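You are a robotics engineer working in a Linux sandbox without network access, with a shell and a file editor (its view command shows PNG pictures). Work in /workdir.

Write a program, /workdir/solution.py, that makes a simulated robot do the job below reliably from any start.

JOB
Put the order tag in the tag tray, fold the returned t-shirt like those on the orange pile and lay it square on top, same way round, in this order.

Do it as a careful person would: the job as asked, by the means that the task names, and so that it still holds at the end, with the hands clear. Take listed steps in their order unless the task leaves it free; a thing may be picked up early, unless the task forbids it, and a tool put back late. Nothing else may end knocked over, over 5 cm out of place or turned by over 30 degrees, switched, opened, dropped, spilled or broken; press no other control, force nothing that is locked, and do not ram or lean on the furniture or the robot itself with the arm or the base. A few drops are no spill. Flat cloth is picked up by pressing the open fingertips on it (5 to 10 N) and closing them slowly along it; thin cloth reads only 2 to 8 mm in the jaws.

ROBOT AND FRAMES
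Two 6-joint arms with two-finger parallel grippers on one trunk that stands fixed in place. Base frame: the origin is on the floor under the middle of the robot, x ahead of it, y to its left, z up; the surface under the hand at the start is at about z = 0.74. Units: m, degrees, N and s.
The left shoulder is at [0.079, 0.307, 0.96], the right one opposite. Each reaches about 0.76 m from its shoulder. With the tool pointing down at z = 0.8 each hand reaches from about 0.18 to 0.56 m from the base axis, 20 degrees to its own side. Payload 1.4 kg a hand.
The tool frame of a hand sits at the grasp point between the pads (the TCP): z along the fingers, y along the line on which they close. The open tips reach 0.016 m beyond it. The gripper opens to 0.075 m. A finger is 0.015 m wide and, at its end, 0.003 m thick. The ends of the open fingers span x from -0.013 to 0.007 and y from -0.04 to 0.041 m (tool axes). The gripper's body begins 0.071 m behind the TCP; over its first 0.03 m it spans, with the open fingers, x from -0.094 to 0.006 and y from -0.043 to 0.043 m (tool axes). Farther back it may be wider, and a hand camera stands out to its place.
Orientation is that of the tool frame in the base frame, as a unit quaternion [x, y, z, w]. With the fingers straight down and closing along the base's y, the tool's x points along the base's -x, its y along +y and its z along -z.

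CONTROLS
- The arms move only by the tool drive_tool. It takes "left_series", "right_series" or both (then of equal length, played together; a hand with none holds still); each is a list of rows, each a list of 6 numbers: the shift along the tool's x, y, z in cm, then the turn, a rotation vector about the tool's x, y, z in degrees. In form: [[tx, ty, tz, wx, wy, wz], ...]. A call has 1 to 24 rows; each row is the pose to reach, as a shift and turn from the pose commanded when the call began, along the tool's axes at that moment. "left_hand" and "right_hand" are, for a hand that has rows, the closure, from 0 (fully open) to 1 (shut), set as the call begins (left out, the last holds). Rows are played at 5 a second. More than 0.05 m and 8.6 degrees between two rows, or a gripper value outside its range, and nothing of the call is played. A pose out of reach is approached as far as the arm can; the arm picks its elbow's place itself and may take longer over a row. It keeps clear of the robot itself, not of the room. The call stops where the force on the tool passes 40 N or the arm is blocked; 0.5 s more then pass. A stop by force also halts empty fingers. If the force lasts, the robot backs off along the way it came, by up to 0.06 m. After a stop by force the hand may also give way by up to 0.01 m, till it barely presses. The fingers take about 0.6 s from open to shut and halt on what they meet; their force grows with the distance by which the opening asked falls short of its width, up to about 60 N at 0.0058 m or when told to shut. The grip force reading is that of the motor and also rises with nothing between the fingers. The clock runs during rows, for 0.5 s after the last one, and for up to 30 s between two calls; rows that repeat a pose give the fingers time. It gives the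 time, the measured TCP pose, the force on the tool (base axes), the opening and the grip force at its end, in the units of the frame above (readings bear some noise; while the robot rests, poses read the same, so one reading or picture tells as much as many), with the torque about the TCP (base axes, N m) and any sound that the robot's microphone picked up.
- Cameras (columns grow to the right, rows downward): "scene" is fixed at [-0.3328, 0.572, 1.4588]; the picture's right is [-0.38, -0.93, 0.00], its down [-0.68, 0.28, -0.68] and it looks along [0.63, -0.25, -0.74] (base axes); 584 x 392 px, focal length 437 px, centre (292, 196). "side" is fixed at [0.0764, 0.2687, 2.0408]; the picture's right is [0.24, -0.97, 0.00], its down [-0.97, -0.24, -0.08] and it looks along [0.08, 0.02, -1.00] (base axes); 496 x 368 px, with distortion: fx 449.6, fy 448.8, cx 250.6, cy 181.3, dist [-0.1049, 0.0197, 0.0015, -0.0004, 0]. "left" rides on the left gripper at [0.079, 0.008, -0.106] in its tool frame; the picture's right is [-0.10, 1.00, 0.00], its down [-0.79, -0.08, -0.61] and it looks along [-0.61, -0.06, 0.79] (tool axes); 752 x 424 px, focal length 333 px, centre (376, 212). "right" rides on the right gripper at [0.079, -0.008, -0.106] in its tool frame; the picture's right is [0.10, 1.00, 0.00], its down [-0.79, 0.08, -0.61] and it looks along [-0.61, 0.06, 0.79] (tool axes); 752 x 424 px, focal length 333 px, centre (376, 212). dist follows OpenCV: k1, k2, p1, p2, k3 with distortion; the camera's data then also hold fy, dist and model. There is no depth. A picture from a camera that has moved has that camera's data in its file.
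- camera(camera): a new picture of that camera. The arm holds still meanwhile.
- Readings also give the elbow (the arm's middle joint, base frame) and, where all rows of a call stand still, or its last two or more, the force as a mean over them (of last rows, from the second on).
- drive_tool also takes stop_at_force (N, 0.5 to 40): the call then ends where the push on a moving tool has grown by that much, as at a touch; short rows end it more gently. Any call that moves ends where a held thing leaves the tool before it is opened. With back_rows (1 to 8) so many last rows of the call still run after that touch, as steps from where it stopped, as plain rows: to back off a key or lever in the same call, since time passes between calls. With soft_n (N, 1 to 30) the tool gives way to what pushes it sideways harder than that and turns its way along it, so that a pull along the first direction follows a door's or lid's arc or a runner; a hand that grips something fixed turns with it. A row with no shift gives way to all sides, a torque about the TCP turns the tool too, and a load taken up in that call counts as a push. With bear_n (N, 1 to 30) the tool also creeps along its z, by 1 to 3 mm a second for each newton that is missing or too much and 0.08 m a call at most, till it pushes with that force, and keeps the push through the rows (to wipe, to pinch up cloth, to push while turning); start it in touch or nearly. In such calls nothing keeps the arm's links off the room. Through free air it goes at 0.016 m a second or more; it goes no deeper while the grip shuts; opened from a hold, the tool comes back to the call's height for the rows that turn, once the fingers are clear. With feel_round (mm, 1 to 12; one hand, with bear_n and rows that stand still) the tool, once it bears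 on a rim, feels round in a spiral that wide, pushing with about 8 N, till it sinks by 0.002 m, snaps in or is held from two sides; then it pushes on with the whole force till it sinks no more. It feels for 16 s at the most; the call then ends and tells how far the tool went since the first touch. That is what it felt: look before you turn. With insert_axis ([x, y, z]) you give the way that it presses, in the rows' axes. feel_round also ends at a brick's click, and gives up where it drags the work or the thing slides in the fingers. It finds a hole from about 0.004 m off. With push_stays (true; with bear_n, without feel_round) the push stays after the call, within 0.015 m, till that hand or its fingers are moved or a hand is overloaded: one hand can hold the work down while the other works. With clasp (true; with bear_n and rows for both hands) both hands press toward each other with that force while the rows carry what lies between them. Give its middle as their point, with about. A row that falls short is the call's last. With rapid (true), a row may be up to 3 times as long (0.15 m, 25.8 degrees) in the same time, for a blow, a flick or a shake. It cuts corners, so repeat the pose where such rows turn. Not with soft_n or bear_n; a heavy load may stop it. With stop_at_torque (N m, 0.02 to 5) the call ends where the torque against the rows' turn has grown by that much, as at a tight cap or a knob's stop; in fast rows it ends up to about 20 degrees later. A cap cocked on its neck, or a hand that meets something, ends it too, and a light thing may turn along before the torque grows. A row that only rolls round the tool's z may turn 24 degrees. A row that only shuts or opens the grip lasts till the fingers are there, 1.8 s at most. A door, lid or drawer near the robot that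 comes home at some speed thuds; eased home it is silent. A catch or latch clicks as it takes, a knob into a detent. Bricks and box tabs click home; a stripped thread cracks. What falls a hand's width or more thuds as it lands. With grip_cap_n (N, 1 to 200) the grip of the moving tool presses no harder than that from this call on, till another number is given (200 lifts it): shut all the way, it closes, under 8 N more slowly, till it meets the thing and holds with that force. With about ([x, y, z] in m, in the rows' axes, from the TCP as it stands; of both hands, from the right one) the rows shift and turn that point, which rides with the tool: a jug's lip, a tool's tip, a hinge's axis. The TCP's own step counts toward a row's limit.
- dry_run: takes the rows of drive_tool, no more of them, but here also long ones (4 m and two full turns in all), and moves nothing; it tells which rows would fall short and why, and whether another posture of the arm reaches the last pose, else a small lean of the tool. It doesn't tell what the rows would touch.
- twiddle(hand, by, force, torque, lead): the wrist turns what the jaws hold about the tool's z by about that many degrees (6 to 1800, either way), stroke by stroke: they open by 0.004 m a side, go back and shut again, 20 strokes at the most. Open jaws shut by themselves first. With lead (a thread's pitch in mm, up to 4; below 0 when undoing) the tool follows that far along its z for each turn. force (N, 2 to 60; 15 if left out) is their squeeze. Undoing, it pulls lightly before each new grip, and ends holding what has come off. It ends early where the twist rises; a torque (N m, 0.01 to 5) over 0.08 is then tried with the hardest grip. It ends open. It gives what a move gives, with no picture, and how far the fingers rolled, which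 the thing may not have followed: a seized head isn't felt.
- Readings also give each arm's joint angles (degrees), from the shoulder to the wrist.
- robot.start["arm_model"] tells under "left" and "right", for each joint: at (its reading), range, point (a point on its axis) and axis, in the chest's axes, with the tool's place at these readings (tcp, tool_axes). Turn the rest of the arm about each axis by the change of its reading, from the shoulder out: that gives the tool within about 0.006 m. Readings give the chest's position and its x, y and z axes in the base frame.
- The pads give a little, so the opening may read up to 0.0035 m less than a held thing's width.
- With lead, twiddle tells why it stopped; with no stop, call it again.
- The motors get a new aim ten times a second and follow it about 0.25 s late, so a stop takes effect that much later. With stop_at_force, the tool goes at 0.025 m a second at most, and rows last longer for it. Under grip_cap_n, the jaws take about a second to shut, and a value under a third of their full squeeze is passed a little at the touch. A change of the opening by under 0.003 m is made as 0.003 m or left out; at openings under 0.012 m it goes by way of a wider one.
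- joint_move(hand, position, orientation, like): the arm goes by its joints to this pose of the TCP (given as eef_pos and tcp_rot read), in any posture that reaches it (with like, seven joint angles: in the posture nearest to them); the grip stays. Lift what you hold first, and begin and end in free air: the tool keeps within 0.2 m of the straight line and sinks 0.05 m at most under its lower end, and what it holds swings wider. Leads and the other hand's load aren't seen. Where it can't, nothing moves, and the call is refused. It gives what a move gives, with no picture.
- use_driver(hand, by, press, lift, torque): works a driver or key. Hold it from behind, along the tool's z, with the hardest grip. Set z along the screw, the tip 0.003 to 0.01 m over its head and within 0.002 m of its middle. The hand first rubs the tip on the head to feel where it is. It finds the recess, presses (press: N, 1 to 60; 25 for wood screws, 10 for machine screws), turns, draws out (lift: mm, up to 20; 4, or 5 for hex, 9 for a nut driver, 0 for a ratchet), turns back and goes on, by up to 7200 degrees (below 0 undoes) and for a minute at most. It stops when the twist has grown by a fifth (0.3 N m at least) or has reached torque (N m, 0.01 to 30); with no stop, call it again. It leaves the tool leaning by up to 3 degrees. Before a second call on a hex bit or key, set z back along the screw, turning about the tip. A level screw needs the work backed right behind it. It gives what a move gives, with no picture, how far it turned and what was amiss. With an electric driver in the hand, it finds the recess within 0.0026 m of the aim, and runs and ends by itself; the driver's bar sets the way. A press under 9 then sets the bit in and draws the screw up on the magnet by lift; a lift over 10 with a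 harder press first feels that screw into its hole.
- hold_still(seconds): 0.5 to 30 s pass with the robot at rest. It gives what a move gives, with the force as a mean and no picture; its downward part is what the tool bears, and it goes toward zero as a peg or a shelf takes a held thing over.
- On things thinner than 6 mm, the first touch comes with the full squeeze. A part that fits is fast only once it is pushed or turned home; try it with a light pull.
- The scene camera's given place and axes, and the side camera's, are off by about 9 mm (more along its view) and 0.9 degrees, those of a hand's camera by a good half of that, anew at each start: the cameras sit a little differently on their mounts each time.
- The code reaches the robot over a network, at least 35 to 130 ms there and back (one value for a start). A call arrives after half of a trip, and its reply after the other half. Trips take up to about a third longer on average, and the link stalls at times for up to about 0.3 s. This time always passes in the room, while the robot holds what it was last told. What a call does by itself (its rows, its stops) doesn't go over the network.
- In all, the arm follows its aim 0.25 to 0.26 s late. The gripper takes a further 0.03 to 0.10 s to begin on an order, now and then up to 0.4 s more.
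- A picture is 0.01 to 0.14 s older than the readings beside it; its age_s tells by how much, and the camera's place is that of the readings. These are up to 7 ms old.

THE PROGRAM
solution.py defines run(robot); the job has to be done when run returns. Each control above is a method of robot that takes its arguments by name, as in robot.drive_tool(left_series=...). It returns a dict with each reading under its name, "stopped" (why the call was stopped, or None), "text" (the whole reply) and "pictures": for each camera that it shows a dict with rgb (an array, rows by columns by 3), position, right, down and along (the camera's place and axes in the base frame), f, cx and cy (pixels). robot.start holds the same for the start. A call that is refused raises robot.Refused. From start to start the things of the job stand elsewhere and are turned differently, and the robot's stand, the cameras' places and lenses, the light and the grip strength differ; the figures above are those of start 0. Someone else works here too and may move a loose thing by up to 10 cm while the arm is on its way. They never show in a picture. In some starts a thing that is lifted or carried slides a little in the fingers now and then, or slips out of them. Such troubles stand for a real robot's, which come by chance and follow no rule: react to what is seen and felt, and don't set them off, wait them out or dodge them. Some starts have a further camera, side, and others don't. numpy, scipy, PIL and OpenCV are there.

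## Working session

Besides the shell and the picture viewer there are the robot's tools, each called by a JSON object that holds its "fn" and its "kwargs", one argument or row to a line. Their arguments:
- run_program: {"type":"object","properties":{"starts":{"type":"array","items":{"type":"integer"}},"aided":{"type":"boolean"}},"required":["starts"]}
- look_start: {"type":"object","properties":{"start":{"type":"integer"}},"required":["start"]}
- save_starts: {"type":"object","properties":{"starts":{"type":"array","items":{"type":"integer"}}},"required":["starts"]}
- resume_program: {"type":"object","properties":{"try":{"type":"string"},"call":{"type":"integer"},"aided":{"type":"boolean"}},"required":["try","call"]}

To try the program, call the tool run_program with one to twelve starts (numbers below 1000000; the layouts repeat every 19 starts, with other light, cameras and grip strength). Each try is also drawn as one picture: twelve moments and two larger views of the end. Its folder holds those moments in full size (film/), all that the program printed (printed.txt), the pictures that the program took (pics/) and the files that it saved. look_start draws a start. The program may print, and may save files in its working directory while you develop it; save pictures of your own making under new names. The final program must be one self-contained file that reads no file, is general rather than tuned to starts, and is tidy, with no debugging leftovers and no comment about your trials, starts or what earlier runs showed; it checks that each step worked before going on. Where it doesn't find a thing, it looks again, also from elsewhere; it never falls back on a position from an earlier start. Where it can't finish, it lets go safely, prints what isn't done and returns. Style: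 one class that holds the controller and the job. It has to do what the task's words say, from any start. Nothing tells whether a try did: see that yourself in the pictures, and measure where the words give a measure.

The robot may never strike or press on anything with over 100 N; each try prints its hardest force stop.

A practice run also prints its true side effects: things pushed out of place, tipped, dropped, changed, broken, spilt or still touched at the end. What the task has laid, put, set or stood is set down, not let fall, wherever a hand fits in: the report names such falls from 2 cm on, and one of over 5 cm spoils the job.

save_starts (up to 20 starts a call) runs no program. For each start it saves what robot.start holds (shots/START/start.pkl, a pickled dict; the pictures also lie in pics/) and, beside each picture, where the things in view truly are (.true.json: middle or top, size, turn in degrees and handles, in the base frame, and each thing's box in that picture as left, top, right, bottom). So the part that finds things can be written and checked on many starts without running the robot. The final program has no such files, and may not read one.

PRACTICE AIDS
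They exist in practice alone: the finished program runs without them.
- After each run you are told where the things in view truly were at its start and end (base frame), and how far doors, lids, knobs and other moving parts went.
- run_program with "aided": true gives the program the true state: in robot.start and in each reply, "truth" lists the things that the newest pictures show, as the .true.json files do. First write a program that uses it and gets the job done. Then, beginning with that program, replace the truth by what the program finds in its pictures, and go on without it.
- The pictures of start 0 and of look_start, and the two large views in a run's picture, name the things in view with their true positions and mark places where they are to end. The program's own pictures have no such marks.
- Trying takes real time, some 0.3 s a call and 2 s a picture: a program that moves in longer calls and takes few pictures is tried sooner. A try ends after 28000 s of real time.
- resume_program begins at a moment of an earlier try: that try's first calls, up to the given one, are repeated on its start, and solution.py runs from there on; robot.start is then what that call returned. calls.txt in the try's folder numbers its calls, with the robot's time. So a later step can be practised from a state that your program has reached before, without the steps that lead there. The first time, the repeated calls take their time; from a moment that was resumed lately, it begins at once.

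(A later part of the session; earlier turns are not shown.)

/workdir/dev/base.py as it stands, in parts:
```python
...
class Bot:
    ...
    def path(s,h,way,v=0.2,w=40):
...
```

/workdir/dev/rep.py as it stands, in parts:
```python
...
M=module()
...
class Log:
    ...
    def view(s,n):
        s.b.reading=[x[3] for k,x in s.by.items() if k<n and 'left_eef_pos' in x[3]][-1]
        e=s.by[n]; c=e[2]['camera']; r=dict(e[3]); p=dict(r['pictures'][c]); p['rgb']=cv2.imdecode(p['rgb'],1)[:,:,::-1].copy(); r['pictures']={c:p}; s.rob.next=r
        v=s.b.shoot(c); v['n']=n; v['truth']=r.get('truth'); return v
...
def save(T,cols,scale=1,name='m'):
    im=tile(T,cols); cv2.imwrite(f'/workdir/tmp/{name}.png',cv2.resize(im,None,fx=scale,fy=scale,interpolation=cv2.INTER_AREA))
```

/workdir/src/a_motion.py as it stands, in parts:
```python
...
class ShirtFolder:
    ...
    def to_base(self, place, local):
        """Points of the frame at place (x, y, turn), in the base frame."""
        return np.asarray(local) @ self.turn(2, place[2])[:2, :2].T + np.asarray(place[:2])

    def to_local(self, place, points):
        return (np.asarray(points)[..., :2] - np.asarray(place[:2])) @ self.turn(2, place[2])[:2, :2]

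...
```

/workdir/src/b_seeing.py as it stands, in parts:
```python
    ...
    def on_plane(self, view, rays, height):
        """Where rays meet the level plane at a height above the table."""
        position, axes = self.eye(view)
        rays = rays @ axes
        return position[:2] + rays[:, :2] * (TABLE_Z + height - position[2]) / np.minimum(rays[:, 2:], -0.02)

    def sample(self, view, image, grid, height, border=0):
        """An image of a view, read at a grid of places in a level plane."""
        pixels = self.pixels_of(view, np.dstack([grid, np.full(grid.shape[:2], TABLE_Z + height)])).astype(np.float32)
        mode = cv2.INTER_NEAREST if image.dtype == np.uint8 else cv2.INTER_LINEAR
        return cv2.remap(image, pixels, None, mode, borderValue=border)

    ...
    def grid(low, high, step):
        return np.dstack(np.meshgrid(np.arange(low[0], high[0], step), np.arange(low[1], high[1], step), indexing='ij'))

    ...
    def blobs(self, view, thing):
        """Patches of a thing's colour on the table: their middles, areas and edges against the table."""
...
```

```bash
cd /workdir && ls runs | tail -20; ls runs/031*; cat runs/031*/trace.txt | cut -c1-220 | head -60; cat dev/seq.py dev/snap.py dev/pics.py dev/rep.py dev/sub.py dev/st.py; nproc
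```

```text
019_start14
020_start12
020_start13
020_start15
020_start17
020_start18
020_start3
020_start4
020_start9
021_start14
022_start14
023_start14
024_start14
025_start14
026_start14
027_start14
028_start14
029_start14
030_start14
031_start14
calls.txt
film
film.png
log.pkl
pics
printed.txt
solution.py
trace.txt
[12] t=432/11 shirt area 0.078 open 0.51
[12] t=432/11 [ 6.59000e-01 -6.00000e-03  1.81396e+02]
[21] t=451/38 pinch left [0.238 0.051] shift [-2.  4.] miss [ 6. -4.  4.] tilt 20 w 0.002
[21] t=451/38 pinch right [ 0.246 -0.073] shift [5. 0.] miss [ 4. -0.  3.] tilt 28 w 0.002
[25] t=459/75 True
[37] t=473/87 shirt area 0.044 open 0.3
[41] t=478/90 {'name': 'returned t-shirt', 'centre': [0.621, -0.015, 0.754], 'corners': [[0.52, 0.081, 0.749], [0.524, -0.109, 0.748], [0.725, -0.09, 0.774], [0.762, 0.067, 0.745]], 'top_z': 0.794, 'own_corners': [[0.663
[45] t=483/93 pile guess [ 0.417 -0.462 21.03 ] seen [ 0.417 -0.462 21.964] [ 0.431 -0.463 24.   ] [[1.0, -12.0, 1.0], [8.0, -4.0, -2.0]]
[64] t=504/117 drag right [ 0.417 -0.462  0.813] [ 0.36  -0.252  0.813] tilt [0, 0, 0, 0, 0] [1, 7, 14, 18, 15, 19, 18, 16, 17, 13, 19, 14, 18, 18, 14]
[68] t=508/120 pile guess [ 0.359 -0.251  1.417] seen [ 0.359 -0.261  5.166] [ 0.376 -0.263  5.   ] [[4.0, -14.0, 3.0], [9.0, -12.0, 1.0]]
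[68] t=508/120 True
[86] t=527/140 SHORT right cmd [ 0.374 -0.001  0.799] read [ 0.35  -0.037  0.814] 10.097 [-1.5, -7.3, 15.1]
[88] t=530/143 SHORT right cmd [ 0.349 -0.037  0.894] read [ 0.365 -0.013  0.874] 9.764 [0.1, -0.7, -0.8]
[88] t=530/143 drag right [ 0.359 -0.261  0.813] [ 0.354 -0.012  0.813] tilt [0, 0, 0, 0, 0] [2, 8, 15, 18, 12, 17, 14, 15, 14, 15, 16, 14, 14, 14, 16, 15]
[92] t=534/146 pile guess [ 0.35  -0.037  4.837] seen [  0.348  -0.042 -15.164] [ 0.366 -0.04  -7.   ] [[1.0, -27.0, 3.0], [6.0, -26.0, 2.0]]
[103] t=546/160 drag right [ 0.348 -0.042  0.813] [ 0.354 -0.012  0.813] tilt [0, 0, 0, 0, 0] [2, 7, 13, 16, 16, 15, 14]
[107] t=550/163 pile guess [ 0.351 -0.015  1.38 ] seen [  0.345  -0.03  -14.254] [ 0.362 -0.027 -6.   ] [[2.0, -27.0, 3.0], [7.0, -25.0, 2.0]]
[120] t=564/177 drag right [ 0.345 -0.03   0.813] [ 0.354 -0.012  0.813] tilt [0, 0, 0, 0, 0] [1, 3, 13, 15, 13, 16, 13, 16, 14]
[124] t=567/179 pile guess [ 0.353 -0.017  1.38 ] seen [  0.344  -0.03  -14.779] [ 0.362 -0.027 -6.   ] [[2.0, -27.0, 3.0], [7.0, -25.0, 2.0]]
[138] t=582/195 drag right [ 0.344 -0.03   0.813] [ 0.354 -0.012  0.813] tilt [0, 0, 0, 0, 0] [1, 7, 14, 15, 16, 14, 12, 15, 14, 15]
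[142] t=586/198 pile guess [ 0.352 -0.016  1.38 ] seen [  0.345  -0.028 -10.632] [ 0.362 -0.023 -2.   ] [[5.0, -25.0, 4.0], [8.0, -24.0, 2.0]]
[142] t=586/198 False
[152] t=600/207 pile guess [  0.345  -0.028 -10.632] seen [ 0.345 -0.026 -9.521] [ 0.362 -0.023 -2.   ] [[5.0, -25.0, 4.0], [8.0, -24.0, 2.0]]
[161] t=620/247 pinch left [0.51  0.069] shift [3. 5.] miss [-1.  2. -4.] tilt 12 w 0.004
[161] t=620/247 pinch right [ 0.509 -0.092] shift [ 1. -8.] miss [ 1. -3. -3.] tilt 28 w 0.003
[164] t=628/283 True
[170] t=639/290 JUDGE corners [[-131, -79], [106, -102], [130, 73], [-107, 97]] neck [120, -20] own [[29, -33], [41, 45], [65, 35], [6, -86]] z [9, 11, 1, 11, -4] top 0.032
[170] t=639/290 [ 0.361 -0.023 -2.   ] [[6.0, -25.0, 4.0], [9.0, -24.0, 2.0]]
[179] t=652/311 pile guess [ 0.353 -0.064 -0.306] seen [ 0.354 -0.046  3.818] [ 0.363 -0.036  3.   ] [[4.0, -18.0, 2.0], [9.0, -17.0, 1.0]]
[188] t=664/332 pile guess [ 0.365 -0.089  8.605] seen [ 0.359 -0.077  9.653] [ 0.369 -0.065  7.   ] [[4.0, -17.0, 2.0], [8.0, -14.0, 1.0]]
[197] t=677/351 pile guess [ 0.363 -0.12  14.965] seen [ 0.36  -0.113  7.532] [ 0.371 -0.105  8.   ] [[5.0, -13.0, 2.0], [10.0, -10.0, 1.0]]
[206] t=689/367 pile guess [ 0.358 -0.157  2.745] seen [ 0.362 -0.147 -2.715] [ 0.375 -0.139 -1.   ] [[5.0, -17.0, 2.0], [7.0, -16.0, 1.0]]
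[215] t=702/385 pile guess [ 0.368 -0.19   2.073] seen [ 0.368 -0.178  2.609] [ 0.379 -0.17   5.   ] [[4.0, -13.0, 1.0], [8.0, -13.0, 0.0]]
[224] t=714/401 pile guess [ 0.378 -0.22   7.397] seen [ 0.377 -0.202  2.403] [ 0.384 -0.199  9.   ] [[4.0, -13.0, 2.0], [8.0, -11.0, 1.0]]
[233] t=725/416 pile guess [ 0.368 -0.246  2.894] seen [ 0.369 -0.241 -2.021] [ 0.378 -0.236  6.   ] [[6.0, -10.0, 2.0], [9.0, -8.0, 1.0]]
[242] t=738/432 pile guess [ 0.375 -0.284  2.767] seen [ 0.373 -0.27  -1.762] [ 0.383 -0.265  5.   ] [[6.0, -11.0, 2.0], [9.0, -9.0, 1.0]]
[251] t=750/449 pile guess [ 0.38  -0.313  3.025] seen [ 0.377 -0.297 -2.079] [ 0.388 -0.293  5.   ] [[5.0, -10.0, 2.0], [8.0, -10.0, 1.0]]
[260] t=761/462 pile guess [ 0.383 -0.313  1.786] seen [ 0.376 -0.297 -2.1  ] [ 0.388 -0.293  5.   ] [[5.0, -10.0, 2.0], [8.0, -10.0, 1.0]]
[269] t=773/474 pile guess [ 0.382 -0.313  1.765] seen [ 0.378 -0.297 -2.19 ] [ 0.388 -0.293  5.   ] [[5.0, -10.0, 2.0], [8.0, -10.0, 1.0]]
[278] t=784/487 pile guess [ 0.384 -0.313  1.675] seen [ 0.377 -0.297 -2.128] [ 0.388 -0.293  5.   ] [[5.0, -10.0, 2.0], [8.0, -10.0, 1.0]]
[287] t=796/499 pile guess [ 0.382 -0.313  1.737] seen [ 0.377 -0.297 -2.097] [ 0.388 -0.293  5.   ] [[5.0, -10.0, 2.0], [8.0, -10.0, 1.0]]
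[296] t=807/512 pile guess [ 0.383 -0.313  1.768] seen [ 0.378 -0.297 -1.95 ] [ 0.388 -0.293  5.   ] [[5.0, -10.0, 2.0], [8.0, -10.0, 1.0]]
[305] t=819/524 pile guess [ 0.383 -0.314  1.915] seen [ 0.378 -0.296 -1.897] [ 0.388 -0.293  5.   ] [[5.0, -10.0, 2.0], [8.0, -10.0, 1.0]]
[314] t=830/544 pile guess [ 0.39  -0.324 11.066] seen [ 0.382 -0.308  3.366] [ 0.392 -0.305 10.   ] [[5.0, -10.0, 2.0], [9.0, -9.0, 2.0]]
[323] t=842/562 pile guess [ 0.399 -0.343 12.581] seen [ 0.388 -0.323  8.971] [ 0.397 -0.321 16.   ] [[5.0, -15.0, 2.0], [8.0, -14.0, 2.0]]
[333] t=858/575 pile guess [ 0.39  -0.342 11.164] seen [ 0.389 -0.326 10.23 ] [ 0.398 -0.323 16.   ] [[4.0, -16.0, 2.0], [7.0, -15.0, 2.0]]
[342] t=873/593 pile guess [ 0.397 -0.371 10.23 ] seen [ 0.398 -0.364 10.141] [ 0.407 -0.358 15.   ] [[4.0, -11.0, 3.0], [7.0, -9.0, 3.0]]
[351] t=887/614 pile guess [ 0.39  -0.404  3.318] seen [ 0.394 -0.4    3.161] [ 0.402 -0.396  8.   ] [[6.0, -7.0, 2.0], [8.0, -6.0, 2.0]]
[360] t=902/633 pile guess [ 0.404 -0.443  7.948] seen [ 0.404 -0.438  6.486] [ 0.411 -0.428 11.   ] [[6.0, -7.0, 3.0], [7.0, -6.0, 3.0]]
[369] t=915/648 pile guess [ 0.419 -0.461 20.284] seen [ 0.408 -0.451 19.063] [ 0.415 -0.443 23.   ] [[1.0, -15.0, 2.0], [3.0, -14.0, 3.0]]
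[369] t=915/648 True
[373] t=918/651 JUDGE corners [[-110, 86], [-135, -92], [103, -114], [126, 62]] neck [119, -32] own [[26, -44], [39, 33], [62, 24], [4, -97]] z [9, 11, 1, 9, -3] top 0.031
[373] t=918/651 end
"""seq.py run [starts]: one row per try of the charted shirt at each look"""
from rep import *
def panel(L,d,pins=(),res=0.0022,size=0.72,centre=None):
    b=L.b; c=(d['outline'].min(0)+d['outline'].max(0))/2 if centre is None else np.array(centre); G=b.grid(c-size/2,c+size/2,res)[::-1,::-1]; A=0; W=1e-6
    for n in d['views']:
        v=L.view(n); lab=b.sample(v,cv2.erode((v['labels']!=0).astype('u1')|cv2.dilate((v['labels']==3).astype('u1'),np.ones((5,5))),np.ones((3,3))),G,d.get('h',.005))
        e=b.eye(v)[0]; D=np.linalg.norm(G-e[:2],axis=2); h=e[2]-.74; w=lab*(v['focal'][0]*h/(D*D+h*h)/1000)**6*(h*h/(D*D+h*h))**2
        A=A+w[...,None]*b.sample(v,v['rgb'],G,d.get('h',.005))[:,:,::-1]; W=W+w
    im=A/W[...,None]; im=np.ascontiguousarray(np.clip(im*190/np.percentile(im[...,2],97),0,255).astype('u1'))
    px=lambda p:(int((c[1]+size/2-p[1])/res),int((c[0]+size/2-p[0])/res))
    for k,col in(('outline',(255,255,255)),('model',(0,255,0))):
        if d.get(k) is not None and (k!='outline' or OUT): cv2.polylines(im,[np.array([px(p) for p in d[k]])],True,col,1)
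    t=d['truth']
    if t:
        for k,p in enumerate(t['own_corners']+[t['neck']]): cv2.circle(im,px(p),2,(255,0,255),-1); cv2.putText(im,'0123n'[k],px(p),0,.5,(0,255,255))
    for h,p in pins: cv2.drawMarker(im,px(p),(255,0,0) if h=='left' else (0,0,255),1,10,2)
    cv2.putText(im,f"{L.name} #{d['views'][-1]} {t.get('lies_open','')} {np.round(c,2)} {d.get('tag','')}",(2,12),0,.42,(255,255,255)); return im
OUT=os.environ.get('OUT')
def panels(d,**k):
    L=Log(d,-1); L.name=d.split('start')[-1]; T=[]
    for i,(n,tag,x) in enumerate(L.data):
        if tag!='shirt': continue
        pins=[]
        for m,t,y in L.data[i+1:]:
            if t=='shirt': break
            if t=='pinch': pins+=list(y.items())
        T.append(lambda x=x,pins=pins:panel(L,x,pins,**k))
    return T
if __name__=='__main__':
    ds=[f'/workdir/runs/{sys.argv[1]}_start{s}' for s in sys.argv[2].split(',')] if len(sys.argv)>2 and sys.argv[2]!='-' else sorted(glob.glob(f'/workdir/runs/{sys.argv[1]}_start*'))
    sl=eval('slice(%s)'%sys.argv[3]) if len(sys.argv)>3 else slice(None)
    res=float(sys.argv[4]) if len(sys.argv)>4 else 0.0022; size=float(sys.argv[5]) if len(sys.argv)>5 else 0.7
    R=[[f() for f in panels(d,res=res,size=size)[sl]] for d in ds]; R=[r for r in R if r]; cols=int(1920/R[0][0].shape[1]); n=max(map(len,R))
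    n=min(cols,n) if n*2>cols else n
    T=[t for r in R for t in r+[0*r[0]]*(-len(r)%n)]; save(T,min(len(T),cols//n*n))
from rep import *
from seq import panels
d='/workdir/runs/'+sys.argv[1]; L=Log(d,-1); N=[n for _,t,x in L.data if t=='snap' for n in x]
T=[cv2.putText(np.ascontiguousarray(L.view(n)['rgb'][:,:,::-1]),str(n),(5,20),0,.7,(0,255,255),2) for n in N]
T=[cv2.resize(t,None,fx=280/t.shape[0],fy=280/t.shape[0],interpolation=cv2.INTER_AREA) for t in T]
sz=float(sys.argv[2]) if len(sys.argv)>2 else 0.36; save([f() for f in panels(d,res=sz/280,size=sz)]+T,4)
"""pics.py RUN_startN n1,n2,... [cols] [scale]: logged pictures at or after these calls"""
from rep import *
L=Log('/workdir/runs/'+sys.argv[1],-1); N=[min(k for k in L.shots if k>=int(n)) for n in sys.argv[2].split(',')]
T=[cv2.putText(np.ascontiguousarray(L.view(n)['rgb'][:,:,::-1]),str(n),(5,20),0,.7,(0,255,255),2) for n in N]
save(T,int(sys.argv[3]) if len(sys.argv)>3 else 2,float(sys.argv[4]) if len(sys.argv)>4 else 1)
"""offline access to a logged try"""
import sys; sys.path.insert(0,'/workdir/dev')
from fake import *
import glob
np.set_printoptions(precision=3,suppress=True,linewidth=200)
M=module()
def entries(d):
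    out=[]
    with open(d+'/log.pkl','rb') as f:
        while True:
            try: out.append(pickle.load(f))
            except EOFError: return out
class One:
    def __init__(s,start): s.start=start
    def camera(s,camera): return s.next
class Log:
    def __init__(s,d,state=None):
        s.E=entries(d); st=dict(s.E[0][3]); st['pictures']=dict.fromkeys(s.E[0][4]); s.rob=One(st); s.b=M.ShirtFolder(s.rob)
        s.states=[(e[0],e[2],e[3]) for e in s.E if e[1]=='state']; s.shots=[e[0] for e in s.E if e[1]=='camera']; s.by={e[0]:e for e in s.E if e[1] not in('state','start','data')}
        s.data=[(e[0],e[2],e[3]) for e in s.E if e[1]=='data']
        s.truth={}
        for e in s.by.values():
            for t in e[3].get('truth') or []:
                if not(t['name'].startswith('folded') and t['centre'][2]<0.785): s.truth.setdefault(t['name'],t)
        if state is not None: s.use(state)
    def use(s,i):
        for k,v in s.states[i][2].items():
            if k!='truth': setattr(s.b,k,v)
    def view(s,n):
        s.b.reading=[x[3] for k,x in s.by.items() if k<n and 'left_eef_pos' in x[3]][-1]
        e=s.by[n]; c=e[2]['camera']; r=dict(e[3]); p=dict(r['pictures'][c]); p['rgb']=cv2.imdecode(p['rgb'],1)[:,:,::-1].copy(); r['pictures']={c:p}; s.rob.next=r
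        v=s.b.shoot(c); v['n']=n; v['truth']=r.get('truth'); return v
    def views(s,a=0,b=1e9): return [s.view(n) for n in s.shots if a<=n<=b]
PAL=np.array([[60,60,60],[130,130,60],[255,60,0],[0,110,255],[0,255,255],[200,230,255]],'u1')
def tile(T,cols):
    h=max(t.shape[0] for t in T); w=max(t.shape[1] for t in T); T=[np.pad(t,((0,h-t.shape[0]),(0,w-t.shape[1]),(0,0))) for t in T]
    while len(T)%cols: T.append(0*T[0])
    return np.vstack([np.hstack(T[i:i+cols]) for i in range(0,len(T),cols)])
def save(T,cols,scale=1,name='m'):
    im=tile(T,cols); cv2.imwrite(f'/workdir/tmp/{name}.png',cv2.resize(im,None,fx=scale,fy=scale,interpolation=cv2.INTER_AREA))
def sub(f,a,b,n=1):
    f='/workdir/src/'+f; s=open(f).read(); assert a in s,(f,a); open(f,'w').write(s.replace(a,b) if n==0 else s.replace(a,b,n))
from rep import *
b=Log('/workdir/runs/'+sys.argv[1],-1).b; r=lambda d:{k:np.round(v,4).tolist() for k,v in d.items()}
print('STATE=',(r(b.errors),r(b.places),np.round(b.table,4).tolist()))
2
```

View /workdir/start0/pics/000_scene.png

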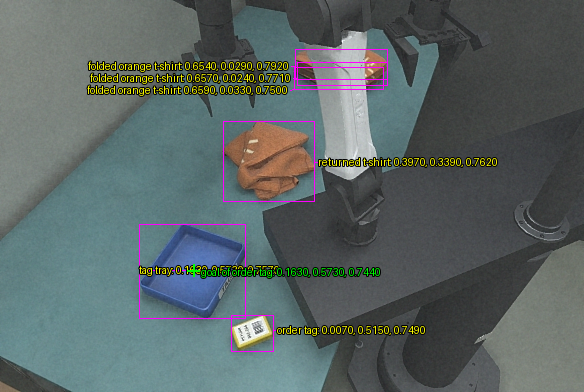

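```bash
cd /workdir/dev && OMP_NUM_THREADS=1 python pics.py 031_start14 39,41,43,45,140,142,146,168,170 3 0.7
```

```text
(no output)
```

View /workdir/tmp/m.png

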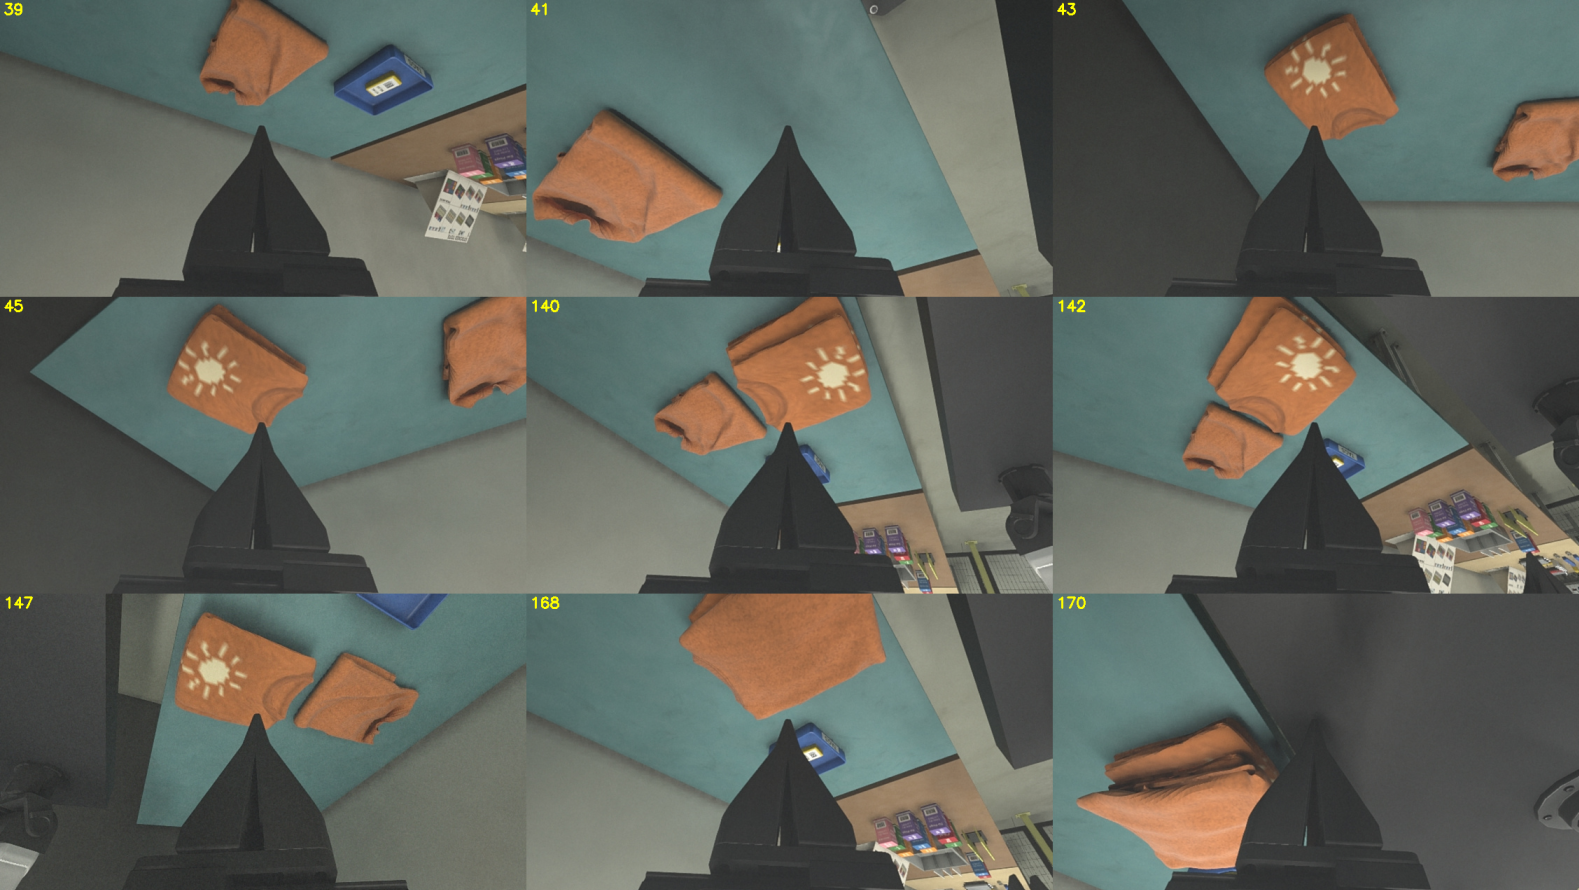

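```bash
cd /workdir/dev && cat > ../tmp/t7.py <<'E'
import sys; sys.path.insert(0,'/workdir/dev')
from rep import *
T=[]
for d in ['031_start14','020_start12','020_start3','020_start17','020_start9']:
    L=Log('/workdir/runs/'+d,-1); b=L.b; k=0
    for n in L.shots:
        if d[:3]=='031' and n>150: break
        v=L.view(n)
        if v['tool'] is None: continue
        tp=[t for t in v['truth'] or [] if t['name'].startswith('folded') and t['centre'][2]>0.785]
        if not tp: continue
        tp=tp[0]; P=np.array([*tp['centre'][:2],tp['yaw']+90]); 
        for bl in b.blobs(v,'pile'):
            if bl['sun'] is None: continue
            c=b.on_plane(v,bl['sun'][None],0.058)[0]
            if np.linalg.norm(c-P[:2])>0.12: continue
            g=b.to_base((*c,P[2]),b.grid((-.075,-.075),(.075,.075),.001)); 
            m=b.sample(v,(v['labels']==M.PRINT).astype('u1'),g,0.058)>0
            l=b.to_local((*c,P[2]),g[m]); r=np.linalg.norm(l,axis=1); l=l[(r>0.032)&(r<0.07)]; th=np.arctan2(l[:,1],l[:,0])
            H=[np.exp(1j*q*th).mean() for q in (10,11,12)]
            print(d,n,len(l),np.round(np.abs(H),2),np.round(np.degrees(np.angle(H))/[10,11,12],1))
            if k<2: T.append(b.sample(v,v['rgb'],g,0.058)[:,:,::-1]); k+=1
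save(T,5,2)
E
OMP_NUM_THREADS=1 python ../tmp/t7.py
```

```text
031_start14 43 1126 [0.8  0.27 0.06] [-16.9  13.8   3.1]
031_start14 45 1151 [0.82 0.2  0.02] [-16.6  12.1   2.8]
031_start14 66 1168 [0.82 0.18 0.09] [-17.1 -13.1   0.9]
031_start14 68 1205 [0.81 0.2  0.07] [-16.6 -16.2   2.7]
031_start14 90 1245 [0.83 0.13 0.12] [17.9 -9.6  1.9]
031_start14 92 1296 [0.82 0.15 0.11] [-17.9 -12.6   0.1]
031_start14 105 1254 [0.83 0.15 0.12] [-18.   -9.5   1.9]
031_start14 107 1242 [0.84 0.16 0.1 ] [-17.9 -12.2  -0.3]
031_start14 122 1268 [0.83 0.17 0.12] [-17.9  -8.7   2.1]
031_start14 124 1221 [0.83 0.18 0.1 ] [-17.9 -12.    0.6]
031_start14 140 1258 [0.82 0.17 0.12] [-17.7 -10.1   1.7]
031_start14 142 1260 [0.82 0.19 0.1 ] [-17.8 -12.1   0.1]
031_start14 145 1213 [0.83 0.17 0.08] [-16.4  13.1   2.6]
031_start14 147 1203 [0.83 0.2  0.05] [-16.1  10.2   1.2]
031_start14 149 1221 [0.84 0.15 0.11] [-17.8  -9.3   1.6]
020_start12 5 1253 [0.74 0.24 0.09] [17.6 16.3 -1.1]
020_start12 16 1207 [0.74 0.28 0.04] [ 17.7 -15.6  -3. ]
020_start12 34 1286 [0.77 0.21 0.14] [ 17.3 -13.2  -0.7]
020_start12 36 1134 [0.76 0.25 0.07] [-18.   15.8   1.8]
020_start12 51 1178 [0.78 0.22 0.1 ] [ 17.9 -14.4  -0.5]
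020_start12 53 1223 [0.79 0.21 0.05] [-17.8  15.5   1.5]
020_start12 60 1206 [0.8  0.16 0.08] [-17.8 -12.4   1.4]
020_start12 62 1192 [0.79 0.21 0.08] [-17.8 -14.2   0.4]
020_start12 69 1195 [0.81 0.18 0.11] [ 17.7 -10.9   0.2]
020_start12 71 1097 [0.78 0.26 0.08] [ 17.7 -13.8  -0.9]
020_start3 5 752 [0.69 0.13 0.24] [ 16.7 -13.2 -10.5]
020_start3 36 1253 [0.78 0.24 0.07] [-17.7  15.3   4. ]
020_start3 51 1279 [0.78 0.22 0.09] [-17.8 -15.8   1.4]
020_start3 53 1234 [0.79 0.24 0.08] [-17.6  14.3   3.7]
020_start3 60 1391 [0.75 0.24 0.1 ] [ 17.1 -14.   -0.1]
020_start3 62 1185 [0.79 0.23 0.07] [17.7 14.8  1.8]
020_start3 69 1366 [0.71 0.24 0.12] [17.  16.2  0.7]
020_start3 71 1279 [0.72 0.27 0.05] [17.9 13.2  1.9]
020_start17 5 1419 [0.73 0.25 0.09] [-17.5 -15.6   1.1]
020_start17 16 1251 [0.74 0.25 0.09] [-17.2 -13.8   1.1]
020_start17 23 1087 [0.73 0.3  0.17] [-16.   15.2   8.6]
020_start17 38 1401 [0.78 0.21 0.11] [-17.5 -11.5   0.8]
020_start17 40 1176 [0.74 0.3  0.05] [-17.1 -14.6  -1.5]
020_start17 55 1357 [0.78 0.2  0.1 ] [-17.1 -12.1   0.5]
020_start17 57 1291 [0.79 0.2  0.06] [-16.8 -15.4   1.3]
020_start17 64 1273 [0.8  0.21 0.08] [-16.6 -12.2   0.8]
020_start17 66 1264 [0.81 0.15 0.07] [-16.5 -14.    1.9]
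020_start17 73 1599 [0.78 0.19 0.12] [-16.4 -10.8  -2.1]
020_start17 75 1307 [0.78 0.22 0.07] [-16.6 -13.9   0.9]
020_start17 82 1349 [0.78 0.21 0.1 ] [-16.6 -14.9   1.9]
020_start17 84 1315 [0.79 0.2  0.06] [-16.2 -16.2   4.3]
020_start17 92 1333 [0.8  0.19 0.09] [-16.5 -12.4   1.3]
020_start17 94 1287 [0.8  0.19 0.09] [-16.3 -16.1   4.4]
020_start9 5 1236 [0.78 0.23 0.04] [-17.   14.    4.8]
020_start9 16 1201 [0.77 0.25 0.05] [-16.6  14.    6.3]
020_start9 34 1087 [0.78 0.22 0.08] [ 17.6 -15.7 -12.2]
020_start9 36 1128 [0.79 0.22 0.04] [-16.7  13.3   5.8]
020_start9 51 1233 [0.79 0.24 0.08] [-16.9  13.1   4.4]
020_start9 53 1184 [0.82 0.19 0.04] [-16.7  11.8   3.5]
020_start9 60 1208 [0.8  0.21 0.07] [-17.   14.5   3.4]
020_start9 62 1206 [0.82 0.2  0.06] [-16.8  12.6   3.1]
020_start9 69 1294 [0.78 0.25 0.07] [-17.2  12.3   3.7]
020_start9 71 1232 [0.81 0.23 0.02] [-16.6   9.4   1.7]
```

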